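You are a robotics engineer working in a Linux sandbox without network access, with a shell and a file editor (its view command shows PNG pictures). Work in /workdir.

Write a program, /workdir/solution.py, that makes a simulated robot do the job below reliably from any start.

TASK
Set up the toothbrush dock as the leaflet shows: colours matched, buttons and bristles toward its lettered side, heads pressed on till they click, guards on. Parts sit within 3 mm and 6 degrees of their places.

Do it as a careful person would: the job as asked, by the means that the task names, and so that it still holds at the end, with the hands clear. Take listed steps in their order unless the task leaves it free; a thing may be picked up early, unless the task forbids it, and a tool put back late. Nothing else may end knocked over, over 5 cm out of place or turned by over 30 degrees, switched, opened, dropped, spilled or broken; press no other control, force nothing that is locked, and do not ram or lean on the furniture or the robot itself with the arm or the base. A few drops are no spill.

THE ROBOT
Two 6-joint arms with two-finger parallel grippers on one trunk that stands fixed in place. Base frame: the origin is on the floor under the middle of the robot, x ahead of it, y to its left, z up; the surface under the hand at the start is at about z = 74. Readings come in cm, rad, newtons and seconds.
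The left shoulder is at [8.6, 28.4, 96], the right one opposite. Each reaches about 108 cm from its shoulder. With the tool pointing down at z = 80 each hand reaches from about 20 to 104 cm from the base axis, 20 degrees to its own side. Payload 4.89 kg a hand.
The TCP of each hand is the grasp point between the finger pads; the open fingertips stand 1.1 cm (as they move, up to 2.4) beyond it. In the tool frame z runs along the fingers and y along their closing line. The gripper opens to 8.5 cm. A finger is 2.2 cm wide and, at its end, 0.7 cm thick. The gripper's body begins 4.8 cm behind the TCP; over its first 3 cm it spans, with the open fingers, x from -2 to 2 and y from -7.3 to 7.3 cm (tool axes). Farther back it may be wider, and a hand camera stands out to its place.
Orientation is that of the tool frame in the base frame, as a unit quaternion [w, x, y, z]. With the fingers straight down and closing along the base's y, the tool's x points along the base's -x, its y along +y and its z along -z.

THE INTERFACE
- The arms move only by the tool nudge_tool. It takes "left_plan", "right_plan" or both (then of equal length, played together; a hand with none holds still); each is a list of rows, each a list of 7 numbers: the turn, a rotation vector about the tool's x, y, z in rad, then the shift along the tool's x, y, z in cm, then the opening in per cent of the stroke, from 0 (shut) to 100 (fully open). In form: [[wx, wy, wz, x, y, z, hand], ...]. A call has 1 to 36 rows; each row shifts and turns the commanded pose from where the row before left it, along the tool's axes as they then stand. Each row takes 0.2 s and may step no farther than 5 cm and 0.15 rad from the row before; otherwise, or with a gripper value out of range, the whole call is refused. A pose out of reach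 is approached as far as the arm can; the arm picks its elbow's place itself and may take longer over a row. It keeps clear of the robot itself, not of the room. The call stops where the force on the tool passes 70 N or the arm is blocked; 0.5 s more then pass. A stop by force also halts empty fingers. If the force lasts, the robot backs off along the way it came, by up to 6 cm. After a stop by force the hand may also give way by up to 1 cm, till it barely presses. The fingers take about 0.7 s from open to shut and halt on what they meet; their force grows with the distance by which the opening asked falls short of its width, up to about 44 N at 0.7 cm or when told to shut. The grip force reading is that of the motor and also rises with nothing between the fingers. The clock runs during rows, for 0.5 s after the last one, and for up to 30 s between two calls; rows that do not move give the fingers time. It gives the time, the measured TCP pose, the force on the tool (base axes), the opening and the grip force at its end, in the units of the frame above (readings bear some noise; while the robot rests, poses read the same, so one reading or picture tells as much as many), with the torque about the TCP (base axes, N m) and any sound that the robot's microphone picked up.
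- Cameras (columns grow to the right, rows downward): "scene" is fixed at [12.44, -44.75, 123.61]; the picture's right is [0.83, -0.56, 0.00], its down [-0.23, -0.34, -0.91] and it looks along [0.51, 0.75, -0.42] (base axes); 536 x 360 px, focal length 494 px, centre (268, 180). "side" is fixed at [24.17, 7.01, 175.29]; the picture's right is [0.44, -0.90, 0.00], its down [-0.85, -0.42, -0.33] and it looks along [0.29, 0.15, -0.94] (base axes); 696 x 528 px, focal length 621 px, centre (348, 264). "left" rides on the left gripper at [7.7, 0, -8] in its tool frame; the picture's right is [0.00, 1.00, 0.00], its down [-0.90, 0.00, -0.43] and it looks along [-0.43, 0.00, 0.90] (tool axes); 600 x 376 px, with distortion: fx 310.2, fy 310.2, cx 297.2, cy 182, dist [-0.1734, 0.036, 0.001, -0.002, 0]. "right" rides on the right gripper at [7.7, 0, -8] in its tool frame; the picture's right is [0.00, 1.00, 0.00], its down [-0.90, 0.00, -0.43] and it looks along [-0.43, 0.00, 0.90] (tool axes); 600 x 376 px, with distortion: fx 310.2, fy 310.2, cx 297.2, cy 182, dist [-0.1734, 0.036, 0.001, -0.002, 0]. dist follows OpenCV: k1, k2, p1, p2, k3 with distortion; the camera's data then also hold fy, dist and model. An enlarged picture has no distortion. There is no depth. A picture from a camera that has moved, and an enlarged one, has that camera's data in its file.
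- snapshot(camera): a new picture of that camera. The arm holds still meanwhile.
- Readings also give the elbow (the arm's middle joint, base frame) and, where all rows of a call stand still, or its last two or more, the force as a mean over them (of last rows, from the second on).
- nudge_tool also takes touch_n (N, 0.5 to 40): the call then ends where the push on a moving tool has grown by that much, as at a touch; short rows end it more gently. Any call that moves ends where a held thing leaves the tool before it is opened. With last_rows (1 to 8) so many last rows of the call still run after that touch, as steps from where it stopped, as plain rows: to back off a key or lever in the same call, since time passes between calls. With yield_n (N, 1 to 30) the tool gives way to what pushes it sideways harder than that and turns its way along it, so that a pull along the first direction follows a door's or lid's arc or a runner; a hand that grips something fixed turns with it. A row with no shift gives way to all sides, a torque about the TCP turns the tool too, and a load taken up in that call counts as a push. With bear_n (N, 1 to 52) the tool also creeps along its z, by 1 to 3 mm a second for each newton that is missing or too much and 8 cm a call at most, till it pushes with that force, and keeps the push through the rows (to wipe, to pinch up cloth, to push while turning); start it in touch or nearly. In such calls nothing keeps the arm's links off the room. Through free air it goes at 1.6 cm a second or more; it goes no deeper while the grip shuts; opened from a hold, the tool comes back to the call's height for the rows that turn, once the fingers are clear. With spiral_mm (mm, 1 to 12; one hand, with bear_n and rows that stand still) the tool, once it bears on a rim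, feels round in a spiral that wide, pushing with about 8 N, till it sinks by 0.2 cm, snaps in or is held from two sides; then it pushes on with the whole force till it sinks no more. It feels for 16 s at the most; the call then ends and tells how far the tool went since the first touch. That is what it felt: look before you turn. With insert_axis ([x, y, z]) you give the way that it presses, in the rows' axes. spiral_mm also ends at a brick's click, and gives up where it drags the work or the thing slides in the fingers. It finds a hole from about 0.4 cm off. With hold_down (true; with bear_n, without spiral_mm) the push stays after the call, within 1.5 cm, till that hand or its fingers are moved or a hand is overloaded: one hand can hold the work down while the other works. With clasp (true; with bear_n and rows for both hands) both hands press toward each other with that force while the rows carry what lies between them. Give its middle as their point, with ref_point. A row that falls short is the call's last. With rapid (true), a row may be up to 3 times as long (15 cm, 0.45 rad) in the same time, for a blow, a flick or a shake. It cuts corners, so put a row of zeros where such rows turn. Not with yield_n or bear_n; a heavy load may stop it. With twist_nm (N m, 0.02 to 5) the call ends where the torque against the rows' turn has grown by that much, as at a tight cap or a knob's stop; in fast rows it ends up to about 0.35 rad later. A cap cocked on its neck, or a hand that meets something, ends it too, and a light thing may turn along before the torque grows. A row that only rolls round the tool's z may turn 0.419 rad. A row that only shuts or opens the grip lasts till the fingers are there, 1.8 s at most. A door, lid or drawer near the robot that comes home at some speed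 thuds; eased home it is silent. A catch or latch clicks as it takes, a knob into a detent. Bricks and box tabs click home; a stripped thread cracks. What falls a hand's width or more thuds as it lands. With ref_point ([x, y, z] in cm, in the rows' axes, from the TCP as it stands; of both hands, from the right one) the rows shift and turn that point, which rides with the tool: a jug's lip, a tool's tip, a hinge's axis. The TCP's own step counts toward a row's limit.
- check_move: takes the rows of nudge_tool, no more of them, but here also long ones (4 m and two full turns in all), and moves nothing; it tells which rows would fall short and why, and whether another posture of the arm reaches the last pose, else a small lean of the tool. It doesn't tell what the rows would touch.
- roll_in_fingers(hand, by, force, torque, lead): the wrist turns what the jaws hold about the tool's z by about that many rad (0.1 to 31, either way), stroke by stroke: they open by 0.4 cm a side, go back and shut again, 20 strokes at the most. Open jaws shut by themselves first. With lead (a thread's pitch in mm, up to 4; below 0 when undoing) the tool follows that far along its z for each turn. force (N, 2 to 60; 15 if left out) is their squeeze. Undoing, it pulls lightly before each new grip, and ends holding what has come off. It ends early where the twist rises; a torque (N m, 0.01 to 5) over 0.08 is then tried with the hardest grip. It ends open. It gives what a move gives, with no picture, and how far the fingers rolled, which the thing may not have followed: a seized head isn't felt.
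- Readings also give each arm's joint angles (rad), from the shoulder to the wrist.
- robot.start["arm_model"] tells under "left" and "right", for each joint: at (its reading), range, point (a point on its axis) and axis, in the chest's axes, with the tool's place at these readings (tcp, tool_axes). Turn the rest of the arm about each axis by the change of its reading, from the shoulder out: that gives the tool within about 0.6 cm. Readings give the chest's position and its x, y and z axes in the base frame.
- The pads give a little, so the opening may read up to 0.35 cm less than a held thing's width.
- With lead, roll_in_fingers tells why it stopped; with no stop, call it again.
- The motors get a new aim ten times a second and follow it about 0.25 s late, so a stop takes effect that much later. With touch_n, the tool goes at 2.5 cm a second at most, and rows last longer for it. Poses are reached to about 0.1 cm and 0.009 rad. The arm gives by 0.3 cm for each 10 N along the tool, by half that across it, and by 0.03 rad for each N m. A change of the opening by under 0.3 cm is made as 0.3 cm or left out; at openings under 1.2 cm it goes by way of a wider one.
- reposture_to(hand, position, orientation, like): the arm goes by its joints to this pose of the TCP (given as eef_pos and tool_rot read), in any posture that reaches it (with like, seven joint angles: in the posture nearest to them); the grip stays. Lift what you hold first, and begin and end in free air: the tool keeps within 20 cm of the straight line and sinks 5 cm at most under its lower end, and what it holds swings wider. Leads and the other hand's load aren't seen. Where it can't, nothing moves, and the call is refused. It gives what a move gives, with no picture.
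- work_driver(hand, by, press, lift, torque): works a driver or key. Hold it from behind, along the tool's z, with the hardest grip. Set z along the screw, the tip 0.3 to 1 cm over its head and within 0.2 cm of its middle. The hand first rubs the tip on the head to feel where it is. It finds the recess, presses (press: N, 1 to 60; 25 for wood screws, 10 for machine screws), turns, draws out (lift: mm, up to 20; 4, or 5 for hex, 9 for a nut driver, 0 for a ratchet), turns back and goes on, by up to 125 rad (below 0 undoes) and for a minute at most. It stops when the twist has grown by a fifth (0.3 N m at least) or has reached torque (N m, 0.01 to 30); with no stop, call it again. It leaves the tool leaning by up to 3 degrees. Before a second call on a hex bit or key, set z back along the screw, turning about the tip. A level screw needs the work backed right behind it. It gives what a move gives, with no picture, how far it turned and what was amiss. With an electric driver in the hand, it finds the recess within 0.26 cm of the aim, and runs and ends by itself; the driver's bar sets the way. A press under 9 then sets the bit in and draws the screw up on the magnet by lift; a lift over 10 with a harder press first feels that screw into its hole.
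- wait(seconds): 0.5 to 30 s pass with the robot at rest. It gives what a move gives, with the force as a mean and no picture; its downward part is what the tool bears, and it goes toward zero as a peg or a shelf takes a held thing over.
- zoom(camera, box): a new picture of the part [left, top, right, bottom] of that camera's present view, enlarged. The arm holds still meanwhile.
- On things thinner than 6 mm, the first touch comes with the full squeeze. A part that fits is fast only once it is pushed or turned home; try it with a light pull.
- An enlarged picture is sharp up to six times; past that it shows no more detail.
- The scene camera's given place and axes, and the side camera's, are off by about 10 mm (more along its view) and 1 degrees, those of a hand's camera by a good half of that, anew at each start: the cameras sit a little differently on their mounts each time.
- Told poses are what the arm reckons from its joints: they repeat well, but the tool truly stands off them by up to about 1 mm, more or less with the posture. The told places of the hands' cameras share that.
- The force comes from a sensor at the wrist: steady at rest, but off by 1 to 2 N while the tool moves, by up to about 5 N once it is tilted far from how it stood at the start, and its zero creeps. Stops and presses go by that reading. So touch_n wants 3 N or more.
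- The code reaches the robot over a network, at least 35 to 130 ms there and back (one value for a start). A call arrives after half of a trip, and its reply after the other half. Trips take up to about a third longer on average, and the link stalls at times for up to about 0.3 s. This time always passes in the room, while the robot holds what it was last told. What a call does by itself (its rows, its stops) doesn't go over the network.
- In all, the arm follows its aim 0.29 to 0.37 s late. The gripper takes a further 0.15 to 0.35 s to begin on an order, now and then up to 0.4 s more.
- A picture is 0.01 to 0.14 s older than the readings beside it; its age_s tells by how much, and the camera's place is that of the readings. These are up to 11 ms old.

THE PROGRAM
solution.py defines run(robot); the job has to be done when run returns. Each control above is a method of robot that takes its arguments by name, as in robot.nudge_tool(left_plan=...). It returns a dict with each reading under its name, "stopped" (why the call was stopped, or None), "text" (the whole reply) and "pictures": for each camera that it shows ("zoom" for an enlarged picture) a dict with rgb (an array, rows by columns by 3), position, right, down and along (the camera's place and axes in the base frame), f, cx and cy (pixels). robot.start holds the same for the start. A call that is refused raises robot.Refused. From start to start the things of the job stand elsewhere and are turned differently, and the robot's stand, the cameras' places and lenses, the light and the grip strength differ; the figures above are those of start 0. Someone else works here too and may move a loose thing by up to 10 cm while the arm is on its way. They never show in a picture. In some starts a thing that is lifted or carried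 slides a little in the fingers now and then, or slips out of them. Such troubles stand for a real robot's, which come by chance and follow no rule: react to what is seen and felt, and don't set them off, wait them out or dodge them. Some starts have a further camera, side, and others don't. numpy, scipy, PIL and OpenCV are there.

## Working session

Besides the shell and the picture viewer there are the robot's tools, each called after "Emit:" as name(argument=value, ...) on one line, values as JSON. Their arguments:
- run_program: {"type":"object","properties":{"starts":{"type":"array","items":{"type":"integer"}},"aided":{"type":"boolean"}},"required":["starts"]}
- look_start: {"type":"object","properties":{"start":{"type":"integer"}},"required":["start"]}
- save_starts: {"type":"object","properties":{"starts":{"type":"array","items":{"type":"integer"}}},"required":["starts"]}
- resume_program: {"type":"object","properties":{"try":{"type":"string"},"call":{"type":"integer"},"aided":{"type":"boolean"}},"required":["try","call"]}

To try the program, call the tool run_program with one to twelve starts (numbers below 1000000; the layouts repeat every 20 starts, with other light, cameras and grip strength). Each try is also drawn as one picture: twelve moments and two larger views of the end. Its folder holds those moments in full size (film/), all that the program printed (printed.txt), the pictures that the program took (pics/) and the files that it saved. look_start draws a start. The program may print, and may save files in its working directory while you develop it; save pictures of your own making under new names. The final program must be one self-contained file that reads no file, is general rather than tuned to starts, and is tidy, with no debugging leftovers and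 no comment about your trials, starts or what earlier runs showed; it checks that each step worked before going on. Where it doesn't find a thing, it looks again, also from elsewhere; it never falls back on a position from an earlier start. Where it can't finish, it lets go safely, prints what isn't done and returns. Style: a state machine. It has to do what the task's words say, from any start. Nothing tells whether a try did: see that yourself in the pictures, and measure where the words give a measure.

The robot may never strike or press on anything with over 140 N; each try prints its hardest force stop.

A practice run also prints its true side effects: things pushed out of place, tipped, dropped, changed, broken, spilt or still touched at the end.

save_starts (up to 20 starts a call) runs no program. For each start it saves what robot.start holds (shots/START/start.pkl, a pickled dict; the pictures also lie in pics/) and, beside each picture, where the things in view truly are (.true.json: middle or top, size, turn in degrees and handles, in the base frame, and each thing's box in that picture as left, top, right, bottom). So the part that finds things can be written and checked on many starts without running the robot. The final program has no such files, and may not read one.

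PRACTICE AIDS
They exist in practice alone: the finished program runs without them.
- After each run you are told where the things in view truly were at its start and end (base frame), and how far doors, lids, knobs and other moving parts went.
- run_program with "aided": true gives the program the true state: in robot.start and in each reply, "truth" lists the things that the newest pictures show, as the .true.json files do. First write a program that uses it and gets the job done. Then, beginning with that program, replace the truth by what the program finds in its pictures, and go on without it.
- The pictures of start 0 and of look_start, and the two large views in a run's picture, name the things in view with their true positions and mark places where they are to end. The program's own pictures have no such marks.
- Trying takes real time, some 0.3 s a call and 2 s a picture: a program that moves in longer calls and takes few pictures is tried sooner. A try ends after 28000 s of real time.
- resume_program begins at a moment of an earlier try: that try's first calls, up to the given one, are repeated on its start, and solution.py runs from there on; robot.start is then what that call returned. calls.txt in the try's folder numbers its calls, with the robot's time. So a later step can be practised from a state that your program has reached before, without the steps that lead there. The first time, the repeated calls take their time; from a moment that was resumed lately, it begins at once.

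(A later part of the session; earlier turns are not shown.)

Emit:
run_program(starts=[53,58], aided=true)

```text
start 53: the program ran to its end; ended at 16 s after 116 calls; force stops 0; side effects: none; picture: runs/045_start53/film.png
truly, at the start (base frame, cm): toothbrush dock middle [60.0, 31.5, 75.8], turned 138.0 degrees; blue toothbrush handle middle [67.8, 54.7, 82.7], turned -90.0 degrees; blue marker ring middle [61.5, 51.4, 75.0], turned 49.0 degrees; bristle guard middle [51.9, 3.2, 74.9], turned 179.0 degrees; green toothbrush handle middle [67.8, 65.9, 82.7], turned -90.0 degrees; green marker ring middle [61.5, 55.7, 75.0], turned 96.0 degrees; bristle guard middle [63.2, 6.7, 75.7], turned 42.0 degrees; orange toothbrush handle middle [67.8, 49.1, 82.7], turned -90.0 degrees; orange marker ring middle [63.0, 72.9, 74.4], turned -106.0 degrees; bristle guard middle [63.8, -10.8, 75.7], turned 42.0 degrees; purple toothbrush handle middle [67.8, 60.3, 82.7], turned -90.0 degrees; purple marker ring middle [58.3, 47.2, 75.0], turned -52.0 degrees; bristle guard middle [62.4, -4.3, 75.7], turned 125.0 degrees; brush head middle [69.1, 6.8, 78.4], turned -92.0 degrees; brush head middle [68.9, 1.4, 78.4], turned -92.0 degrees; brush head middle [68.6, -4.0, 78.4], turned -92.0 degrees
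truly, at the end (base frame, cm): toothbrush dock middle [60.0, 31.5, 75.8], turned 138.0 degrees; blue toothbrush handle middle [67.8, 54.7, 82.7], turned -90.0 degrees; blue marker ring middle [61.5, 51.4, 75.0], turned 49.0 degrees; bristle guard middle [51.9, 3.2, 74.9], turned 179.0 degrees; green toothbrush handle middle [67.8, 65.9, 82.7], turned -90.0 degrees; green marker ring middle [61.5, 55.7, 75.0], turned 96.0 degrees; bristle guard middle [63.2, 6.7, 75.7], turned 42.0 degrees; orange toothbrush handle middle [67.8, 49.1, 82.7], turned -90.0 degrees; orange marker ring middle [63.0, 72.9, 74.4], turned -106.0 degrees; bristle guard middle [63.8, -10.8, 75.7], turned 42.0 degrees; purple toothbrush handle middle [67.8, 60.3, 82.7], turned -90.0 degrees; purple marker ring middle [58.3, 47.2, 75.0], turned -52.0 degrees; bristle guard middle [62.4, -4.3, 75.7], turned 125.0 degrees; brush head middle [69.1, 6.8, 78.4], turned -92.0 degrees; brush head middle [68.9, 1.4, 78.4], turned -92.0 degrees; brush head middle [68.6, -4.0, 78.4], turned -92.0 degrees
right None [22.04, -20.9, 145.96] [0.391, -0.213, 0.0, 0.801, 0.592, 1.571, 0.391] [-2.59, -44.79, 137.49] [-0.5, 0.2, -0.5]
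Counter({False: 113, 'model no': 37})

start 58: the program ran to its end; ended at 17 s after 116 calls; force stops 0; side effects: none; picture: runs/045_start58/film.png
truly, at the start (base frame, cm): toothbrush dock middle [52.8, 10.0, 75.8], turned 32.0 degrees; blue toothbrush handle middle [57.8, 34.7, 82.7], turned -90.0 degrees; blue marker ring middle [53.2, 31.3, 75.0], turned 30.0 degrees; bristle guard middle [50.1, -17.5, 75.7], turned -121.0 degrees; green toothbrush handle middle [57.8, 45.9, 82.7], turned -90.0 degrees; green marker ring middle [52.0, 27.0, 75.0], turned -171.0 degrees; bristle guard middle [53.5, -27.5, 75.7], turned -55.0 degrees; orange toothbrush handle middle [57.8, 29.1, 82.7], turned -90.0 degrees; orange marker ring middle [46.7, 53.0, 74.4], turned -4.0 degrees; bristle guard middle [45.1, -19.2, 75.7], turned -28.0 degrees; purple toothbrush handle middle [57.8, 40.3, 82.7], turned -90.0 degrees; purple marker ring middle [46.0, 30.3, 75.0], turned 80.0 degrees; bristle guard middle [45.4, -24.4, 75.7], turned 25.0 degrees; brush head middle [56.7, -11.9, 78.4], turned -85.0 degrees; brush head middle [57.2, -17.3, 78.4], turned -85.0 degrees; brush head middle [57.7, -22.7, 78.4], turned -85.0 degrees
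truly, at the end (base frame, cm): toothbrush dock middle [52.8, 10.0, 75.8], turned 32.0 degrees; blue toothbrush handle middle [57.8, 34.7, 82.7], turned -90.0 degrees; blue marker ring middle [53.2, 31.3, 75.0], turned 30.0 degrees; bristle guard middle [50.1, -17.5, 75.7], turned -121.0 degrees; green toothbrush handle middle [57.8, 45.9, 82.7], turned -90.0 degrees; green marker ring middle [52.0, 27.0, 75.0], turned -171.0 degrees; bristle guard middle [53.5, -27.5, 75.7], turned -55.0 degrees; orange toothbrush handle middle [57.8, 29.1, 82.7], turned -90.0 degrees; orange marker ring middle [46.7, 53.0, 74.4], turned -4.0 degrees; bristle guard middle [45.1, -19.2, 75.7], turned -28.0 degrees; purple toothbrush handle middle [57.8, 40.3, 82.7], turned -90.0 degrees; purple marker ring middle [46.0, 30.3, 75.0], turned 80.0 degrees; bristle guard middle [45.4, -24.4, 75.7], turned 25.0 degrees; brush head middle [56.7, -11.9, 78.4], turned -85.0 degrees; brush head middle [57.2, -17.3, 78.4], turned -85.0 degrees; brush head middle [57.7, -22.7, 78.4], turned -85.0 degrees
right None [22.1, -21.03, 145.92] [0.384, -0.215, 0.0, 0.803, 0.592, 1.569, 0.384] [-2.71, -44.68, 137.48] [0.3, -0.6, 0.0]
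Counter({False: 113, 'model no': 37})
```

```bash
cd /workdir && cp -r src src_v6 && ls src && cat build.sh && ./build.sh && wc solution.py && awk 'length>120' solution.py | head; md5sum solution.py
```

```text
a_geometry.py
b_shapes.py
d_arm.py
e_vision.py
f_survey.py
g_plan.py
h_bench.py
i_job.py
#!/bin/bash
# build.sh [extra dev files] -> solution.py
cd /workdir; cat src/[a-z]_*.py "$@" > solution.py; cp solution.py dev/sol.py; python3 -m py_compile solution.py
 1932 11742 95195 solution.py
9e09895337b82b52c8bc773281e01dd0  solution.py
```

```bash
cd /workdir; wc src/*
```

```text
   83   333  2471 src/a_geometry.py
  164   829  6958 src/b_shapes.py
  226  1364 10498 src/d_arm.py
  420  2684 21367 src/e_vision.py
  156  1001  8261 src/f_survey.py
  142  1246  8432 src/g_plan.py
  254  1693 13622 src/h_bench.py
  487  2592 23586 src/i_job.py
 1932 11742 95195 total
```

```bash
cd /workdir; cat src/a_geometry.py src/b_shapes.py src/d_arm.py
```

```text
"""Sets up the toothbrush dock as its leaflet shows.

The left arm does the work and finds everything with its own hand camera: handles first, then rings,
heads and guards. The states of the job run

    start > survey > calibrate > take_stock > ... > review > finish
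    for each part:   take_stock > choose > approach > pick > carry > insert > release or press
    to grasp anew:   carry > put_down > take_stock
    if none is seen: take_stock > search_dock > take_stock
    if none is free: choose > reconsider > choose
    after a trouble: recover > survey > find_dock > check or carry
    after too many:  give_up > let_down > finish

Lengths are in cm and angles in degrees; a pose is a 4x4 matrix in the base frame. A part's own frame
has its origin in the middle of its underside, z up its axis and x toward its button or bristles.
"""
from collections import Counter, defaultdict, namedtuple
from contextlib import suppress
from dataclasses import dataclass
from functools import cached_property, lru_cache
from itertools import islice, product

import cv2
import numpy as np
from numpy.linalg import inv, norm
from scipy.optimize import least_squares
from scipy.spatial import ConvexHull
from scipy.spatial.transform import Rotation

# ------------------------------------------------------------------------------------ geometry

UP = np.array([0.0, 0.0, 1.0])


def frame(position=(0, 0, 0), rotation=np.eye(3)):
    pose = np.eye(4)
    pose[:3, :3], pose[:3, 3] = rotation, position
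    return pose


def shift(x=0.0, y=0.0, z=0.0):
    return frame((x, y, z))


def twist(step):
    """The pose for a shift (first three numbers) and a rotation vector in rad (last three)."""
    return frame(step[:3], cv2.Rodrigues(np.array(step[3:], float))[0])


def untwist(pose):
    return np.r_[pose[:3, 3], Rotation.from_matrix(pose[:3, :3]).as_rotvec()]


def turn(axis, degrees):
    step = np.zeros(6)
    step[3 + "xyz".index(axis)] = np.radians(degrees)
    return twist(step)


def placed(pose, points):
    return np.asarray(points, float) @ pose[:3, :3].T + pose[:3, 3]


def bearing_of(vector):
    return np.degrees(np.arctan2(vector[1], vector[0]))


def heading(pose):
    return bearing_of(pose[:3, 0])


def wrapped(degrees):
    return (degrees + 180) % 360 - 180


def unit(vectors):
    return vectors / np.maximum(norm(vectors, axis=-1, keepdims=True), 1e-9)


def ramp(value, zero, one):
    return np.clip((value - zero) / (one - zero), 0, 1)


# -------------------------------------------------------------------------------------- shapes

COLOURS = ("blue", "green", "orange", "purple")  # left to right, seen from the lettered side
STEPS = ("handle", "ring", "head", "guard")      # the leaflet's order
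COLOURED = ("handle", "ring")
STANDS = {"handle": "holder", "head": "peg"}     # what these parts stand on in their trays
TABLE, TRAY = 74.0, 0.6
DOCK_HEIGHT, SOCKET_DEPTH, SOCKET_MARK = 3.6, 2.4, 2.145
# The dock's frame lies in the middle of its top, with x toward the lettered side.
DOCK_SIZE = ((-4.5, 4.5), (-12.5, 12.5), (-DOCK_HEIGHT, 0))
SOCKETS = {colour: np.array([0.0, 6.0 * n - 9.0, 0.0]) for n, colour in enumerate(COLOURS)}
# Where each part belongs, from the floor of its socket.
SEATS = {"handle": shift(), "ring": shift(z=13.5), "head": shift(z=14.3),
         "guard": shift(x=0.38, z=19.8)}


class Piece:
    """A convex piece of a thing. A flat one is only a marking: it hides nothing."""

    def __init__(self, points, colour=None, flat=False):
        self.points, self.colour = np.asarray(points, float), colour
        self.planes = None if flat else np.unique(ConvexHull(points).equations.round(4), axis=0)


def lathe(*profile, count=32):
    """Points of a body of revolution from (radius, height) pairs."""
    angles = np.linspace(0, 2 * np.pi, count, endpoint=False)
    return np.array([(r * np.cos(a), r * np.sin(a), z) for r, z in profile for a in angles])


def block(x, y, z, rounding=0.0):
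    """Points of a box from its extents along the three axes."""
    if not rounding:
        return np.array(list(product(x, y, z)), float)
    core = block(*[(low + rounding, high - rounding) for low, high in (x, y, z)])
    ball = unit(np.array([d for d in product((-1.0, 0.0, 1.0), repeat=3) if any(d)]))
    points = (core[:, None] + rounding * ball).reshape(-1, 3)
    return points[ConvexHull(points).vertices]


def forward(points, y, z):
    """Lays a body of revolution along x, with its axis at y and z."""
    return placed(shift(0, y, z) @ turn("y", 90), points)


@lru_cache(None)
def shape(kind, colour=None):
    """The pieces of a thing, in its own frame."""
    if kind == "dock":
        mark = lathe((SOCKET_MARK, 0), count=48)
        return [Piece(mark + SOCKETS[c], "pale " + c, flat=True) for c in COLOURS]
    if kind == "dock body":
        return [Piece(block(*DOCK_SIZE))]
    if kind in STANDS.values():
        radius = 1.8 if kind == "holder" else 0.2
        return [Piece(lathe((radius, 0), (radius, 2.0), count=16))]
    if kind == "handle":
        button = forward(lathe((0.5, 1.39)), 0, 8.8)
        rim = np.c_[np.sqrt(1.31 ** 2 - button[:, 1] ** 2), button[:, 1:]]
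        return [Piece(lathe((1.3, 0), (1.31, 10.5), (1.05, 13.48)), colour),
                Piece(lathe((0.5, 13.48), (0.5, 14.17), (0.42, 14.27)), "white"),
                Piece(lathe((0.21, 14.22), (0.21, 16.11), (0.15, 16.26), count=16)),
                Piece(np.vstack([button, rim]), "white")]
    if kind == "ring":
        return [Piece(lathe((0.92, 0), (0.97, 0.05), (0.97, 0.74), (0.92, 0.79)), colour),
                Piece(lathe((0.63, 0.79)), flat=True), Piece(lathe((0.63, 0)), flat=True)]
    if kind == "ringed handle":
        return shape("handle", colour) + [Piece(placed(SEATS["ring"], piece.points), piece.colour, piece.planes is None)
                                          for piece in shape("ring", colour)]
    if kind == "head":
        tuft = lathe((0.12, 0.15), (0.12, 1.13), count=12)
        tufts = [Piece(np.vstack([forward(tuft, y, z) for z in (5.64, 7.34)]), c)
                 for y, c in ((-0.37, "white"), (0, "blue"), (0.37, "white"))]
        return [Piece(lathe((0.735, 0), (0.735, 2.33), (0.37, 3.55)), "white"),
                Piece(lathe((0.37, 3.0), (0.29, 5.8), count=16), "white"),
                Piece(block((-0.37, 0.24), (-0.62, 0.62), (5.44, 7.57), 0.25), "white")] + tufts
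    shell = block((-1.03, 1.03), (-0.88, 0.88), (-0.26, 2.35), 0.26)
    return [Piece(np.maximum(shell, (-9, -9, 0)), "yellow"),
            Piece(block((-0.83, 0.83), (-0.68, 0.68), (0, 0)), flat=True)]


def column(radius, low, high, x=0.0):
    """Balls (x, y, z, radius) that fill an upright cylinder."""
    heights = np.linspace(low, high, int((high - low) / max(radius, 0.5)) + 2)
    return [(x, 0, z, radius) for z in heights]


BALLS = {"handle": np.array(column(1.4, 1.0, 12.6) + column(0.55, 13.8, 15.9)),
         "ring": np.array([(0, 0, 0.4, 1.05)]),
         "head": np.array(column(0.8, 0.6, 5.0) + column(0.9, 6.0, 7.1, 0.4)),
         "guard": np.array([(0, 0, 1.15, 1.45)]),
         "holder": np.array([(0, 0, 0.4, 1.8)] + [(*point, 0.55) for point in lathe((1.3, 1.6), count=12)]),
         "peg": np.array(column(0.3, 0.3, 2.0)),
         "dock": np.array(list(product(np.linspace(-3.6, 3.6, 5), np.linspace(-11.6, 11.6, 16), (-0.8, -2.4), [1])))}


def balls_of(kind, pose):
    return np.c_[placed(pose, BALLS[kind][:, :3]), BALLS[kind][:, 3]]


@dataclass(eq=False)
class Part:
    kind: str
    colour: str
    pose: np.ndarray

    @property
    def shape(self):
        return shape(self.kind, self.colour)

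    @property
    def points(self):
        return placed(self.pose, np.vstack([piece.points for piece in self.shape]))

    @property
    def middle(self):
        return (self.points.min(0) + self.points.max(0)) / 2

    @property
    def floor(self):
        return self.points[:, 2].min()

    @property
    def upright(self):
        return self.pose[2, 2] > 0.97

    @property
    def lying(self):
        return abs(self.pose[2, 2]) < 0.9

    @property
    def bearing(self):
        """The level direction in which its axis points."""
        return bearing_of(self.pose[:3, 2])

    @property
    def tilt(self):
        return np.degrees(np.arccos(np.clip(self.pose[2, 2], -1, 1)))

    def round_at(self, height):
        return self.kind in COLOURED or self.kind == "head" and height < 5

    def span(self, height):
        """The middle and width, along y, of what fingers meet that close along y at a height on the part's axis."""
        reach = np.inf if abs(self.pose[1, 2]) > 0.7 else 0.3
        points = np.vstack([piece.points for piece in self.shape
                            if piece.points[:, 2].min() - reach < height < piece.points[:, 2].max() + reach])
        sides = placed(self.pose, points)[:, 1]
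        return (sides.min() + sides.max()) / 2, np.ptp(sides)

    @property
    def skew(self):
        """The sine of the angle by which fingers that close along y are out of square with the part."""
        closing = abs(self.pose[1, :3])
        square = closing.max() if self.kind == "guard" else max(closing[2], norm(closing[:2]))
        return np.sqrt(max(1 - square ** 2, 0))

    def at(self, pose):
        return Part(self.kind, self.colour, pose)

    def __str__(self):
        return f"{self.colour} {self.kind}" if self.colour else self.kind


# ----------------------------------------------------------------------------------------- arm

SHOULDER = np.array([6.0, 42.0, 96.0])
UPPER_ARM, FOREARM, WRIST_ASIDE, WRIST_BACK, HAND = 42.5, 39.2, 13.4, 10.0, 24.2
STROKE = 8.5
DOWN = np.diag([1.0, -1.0, -1.0, 1.0])  # fingers down, camera toward +x
# What is in the arm's way: balls (x, y, z, radius), the floor's height, the y of the wall on the right,
# and the x beyond which the links have to stay low, under the wall cabinet.
Space = namedtuple("Space", "balls floor wall cabinet")
UNDER_CABINET = 128.0
# The right hand's way to where it waits, and balls that fill it and its upper arm there.
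PARKING = np.array([(24.0, -21.0, 118.0), (22.0, -21.0, 146.0)])
PARKED_BALLS = np.array([(22, -21, 151, 9)] + [(4, -42, height, 9) for height in range(96, 140, 7)])


class Trouble(Exception):
    """A step did not work out."""


class OutOfReach(Trouble):
    """The arm can't get to a pose."""


def fingertip(gap):
    """How far the fingertips stand beyond the TCP."""
    return np.interp(gap, (0, 1.2, 2.6, 4.2, 6.4, 8.5), (2.37, 2.41, 2.37, 2.21, 1.78, 1.08))


def hand_boxes(gap):
    """Boxes (x, y and z extents in the tool frame) round the half of the hand at positive y."""
    side, tip = gap / 2, fingertip(gap)
    return np.array([[(-1.1, 1.1), (side, side + 0.75), (tip - 3.8, tip)],
                     [(-1.1, 1.1), (side, side + 1.4), (tip - 3.8, tip - 0.6)],
                     [(-1.5, 1.5), (side, side + 2.3), (tip - 4.5, tip - 3.0)],
                     [(-2.0, 2.0), (side, side + 3.3), (tip - 6.2, tip - 4.1)],
                     [(-2.0, 2.0), (0, side / 2 + 5.3), (-6.5, tip - 6.2)],
                     [(-2.0, 2.0), (0, 7.3), (-9.8, -5.6)],
                     [(-4.0, 4.0), (0, 4.4), (-HAND, -6.3)],
                     [(-5.8, -3.0), (0, 2.0), (-13.0, -8.2)],
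                     [(3.0, 10.5), (0, 2.8), (-12.0, -6.0)]])


def wrist_axes(tcp, along):
    """The wrist's centre, the normal of the arm's plane and the axis of the wrist's middle joint."""
    wrist = tcp - HAND * along
    x, y = (wrist - SHOULDER)[:, :2].T
    swing = np.arctan2(y, x) + np.arcsin(np.minimum(WRIST_ASIDE / np.hypot(x, y), 1))
    left = np.c_[-np.sin(swing), np.cos(swing), 0 * swing]
    return wrist, left, unit(np.cross(along, left))


def posture(poses, cabinet=np.inf):
    """For tool poses: whether the arm reaches them, the wrist's roll and points along the links."""
    across, along, tcp = poses[:, :3, 0], poses[:, :3, 2], poses[:, :3, 3]
    wrist, left, out = wrist_axes(tcp, along)
    roll = np.arctan2((across * np.cross(out, along)).sum(1), -(across * out).sum(1))
    knuckle = wrist - WRIST_BACK * out
    forearm_end = knuckle + WRIST_ASIDE * left
    span, toward = norm(forearm_end - SHOULDER, axis=1), unit(forearm_end - SHOULDER)
    ahead = np.minimum((span ** 2 + UPPER_ARM ** 2 - FOREARM ** 2) / (2 * span), UPPER_ARM)[:, None]
    elbow = SHOULDER + ahead * toward + np.sqrt(UPPER_ARM ** 2 - ahead ** 2) * np.cross(toward, left)
    bones = ((forearm_end, elbow, 8), (knuckle, forearm_end, 3), (wrist, knuckle, 3))
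    links = np.stack([a + (b - a) * n / count for a, b, count in bones for n in range(count)], 1)
    reached = ((span < UPPER_ARM + FOREARM - 1.0) & (span > 22) & (abs(roll) < 2.9)
               & (abs((along * left).sum(1)) < 0.8)
               & ((forearm_end - SHOULDER) * np.cross(left, UP) > 0)[:, 0]
               & (links[..., ::2] < (cabinet, UNDER_CABINET)).any(2).all(1))
    return reached, roll, links


def between(start, end, step=2.0, step_turn=0.1):
    """Poses along the straight way to the end; the wrist rolls the way that its range allows."""
    roll = posture(np.array([start, end]))[1]
    lean = np.arccos(np.clip(start[:3, 2] @ end[:3, 2], -1, 1))
    way = norm(end[:3, 3] - start[:3, 3])
    count = int(max(way / step, (abs(roll[1] - roll[0]) + 1.5 * lean + way / 40) / step_turn)) + 1
    share = np.arange(1, count + 1)[:, None] / count
    tcp = start[:3, 3] + share * (end[:3, 3] - start[:3, 3])
    along = unit(start[:3, 2] + share * (end[:3, 2] - start[:3, 2]))
    out, roll = wrist_axes(tcp, along)[2], roll[0] + share * (roll[1] - roll[0])
    across = np.sin(roll) * np.cross(out, along) - np.cos(roll) * out
    poses = np.tile(np.eye(4), (count, 1, 1))
    poses[:, :3] = np.stack([across, np.cross(along, across), along, tcp], 2)
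    return poses


def clearance(poses, gap, space, load=None):
    """How far hand, arm and load (balls in the tool frame) stay from the balls, for each pose.

    It is far below zero where a pose is out of reach or the hand meets the floor or the wall.
    """
    poses, (balls, floor, wall, cabinet) = np.asarray(poses).reshape(-1, 4, 4), space
    reached, _, links = posture(poses, cabinet)
    boxes = hand_boxes(gap)
    corners = np.array([block(x, (-y[1], y[1]), z) for x, y, z in boxes])
    rightmost, lowest = (np.einsum("nj,bcj->nbc", poses[:, axis, :3], corners).min(2) + poses[:, axis, 3:]
                         for axis in (1, 2))
    spare = np.r_[0.08, 0.08, np.full(len(boxes) - 2, 1.55)]
    reached &= ((lowest - spare > floor) & (rightmost > wall + 1)).all(1) & (links[..., 2].min(1) > floor + 8)
    room = np.full(len(poses), -9.0)
    for n in np.flatnonzero(reached):
        local = (balls[:, :3] - poses[n, :3, 3]) @ poses[n, :3, :3]
        folded = np.c_[local[:, 0], abs(local[:, 1]), local[:, 2]][:, None]
        outside = np.maximum(np.maximum(boxes[..., 0] - folded, folded - boxes[..., 1]), 0)
        gaps = [norm(outside, axis=2), norm(balls[:, None, :3] - links[n], axis=2) - 5.2]
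        if load is not None:
            gaps.append(norm(local[:, None] - load[:, :3], axis=2) - load[:, 3])
        room[n] = (np.hstack(gaps).min(1) - balls[:, 3]).min()
    return room


def raised(pose, height, cabinet):
    """The pose lifted to a height, and drawn toward the shoulder if it is then out of reach."""
    pose = shift(z=max(height - pose[2, 3], 0)) @ pose
    inward = frame(np.r_[unit((SHOULDER - pose[:3, 3])[:2]), 0])
    for _ in range(15):
        if posture(pose[None], cabinet)[0][0]:
            break
        pose = inward @ pose
    return pose


def tool_pose(reply, side="left"):
    w, x, y, z = reply[side + "_tool_rot"]
    return frame(reply[side + "_eef_pos"], Rotation.from_quat([x, y, z, w]).as_matrix())


class Arm:
    """Moves the left arm, and keeps track of the pose that it was last told to take."""

    def __init__(self, robot):
        self.robot, self.reply = robot, robot.start
        self.aim, self.opening, self.sounds = self.pose, 100.0, []

    @property
    def pose(self):
        return tool_pose(self.reply)

    @property
    def gap(self):
        return self.reply["left_finger_gap"]

    @property
    def push(self):
        """The upward force on the tool."""
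        return self.reply["left_force"][2]

    def park_other(self):
        """Draws the right hand back from the table, and up out of the left one's way."""
        for place in PARKING:
            start = tool_pose(self.reply, "right")
            way = start[:3, :3].T @ (place - start[:3, 3])
            count = int(norm(way) / 3) + 1
            self.reply = self.robot.nudge_tool(right_plan=[[0, 0, 0, *(way / count).tolist(), 100]] * count)

    def play(self, poses, **options):
        """Runs through the poses. Gives the reason if the robot stopped on the way."""
        rows = []
        for pose in poses:
            step = untwist(inv(self.aim) @ pose).tolist()
            rows.append(step[3:] + step[:3] + [self.opening])
            self.aim = pose
        for first in range(0, len(rows), 36):
            self.reply = self.robot.nudge_tool(left_plan=rows[first:first + 36], **options)
            self.sounds.append(self.reply.get("heard") or "")
            if self.reply["stopped"]:
                self.aim = self.pose
                return self.reply["stopped"]
        return None

    def move(self, *goals, step=3.0, **options):
        """Goes straight from goal to goal, with a short rest at each."""
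        poses = [self.aim]
        for goal in goals:
            poses += [*between(poses[-1], goal, step, 0.12), goal, goal]
        stopped = self.play(poses[1:-1], **options)
        if stopped:
            raise Trouble(stopped)
        miss, give = untwist(inv(self.aim) @ self.pose), 1 + norm(self.reply["left_force"]) / 15
        if norm(miss[:3]) > 0.7 * give or norm(miss[3:]) > 0.05 * give:
            self.aim = self.pose
            raise OutOfReach("the arm fell short")

    def withdraw(self, height, cabinet):
        """Rises to a height; if the arm can't do so straight, it unwinds."""
        self.aim = self.pose
        try:
            self.move(raised(self.aim, height, cabinet), step=2)
        except Trouble:
            self.unwind()

    def unwind(self):
        """Goes by its joints to the posture that it began in, or else to one like it over the table's middle."""
        start = self.robot.start
        for place in (start["left_eef_pos"], [47, 0, 112], [47, 20, 112]):
            with suppress(self.robot.Refused):
                self.reply = self.robot.reposture_to(hand="left", position=place, orientation=start["left_tool_rot"],
                                                     like=start["left_joint angles"])
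                self.aim = self.pose
                return
        raise Trouble("the arm finds no way out of its posture")

    def lower(self, depth, step=0.2, touch=4.0):
        """Goes straight down till it touches. Gives whether it did."""
        stopped = self.play(between(self.aim, shift(z=-depth) @ self.aim, step), touch_n=touch)
        if stopped and "left the tool" in stopped:
            raise Trouble(stopped)
        return bool(stopped)

    def press(self, force):
        """Pushes down, little by little, till something clicks or the force is reached; then eases off."""
        rest, self.sounds = self.push, []
        for _ in range(24):
            self.move(shift(z=-0.2) @ self.aim)
            clicked = any("snap" in sound or "click" in sound for sound in self.sounds)
            if self.push - rest > (18 if clicked else force):
                break
        self.move(shift(z=self.pose[2, 3] - self.aim[2, 3]) @ self.aim, step=0.3)
        return clicked

    def grip(self, gap):
        self.opening = float(np.clip(100 * gap / STROKE, 0, 100))
        self.play([self.aim])
        self.play([self.aim] * 2)
```

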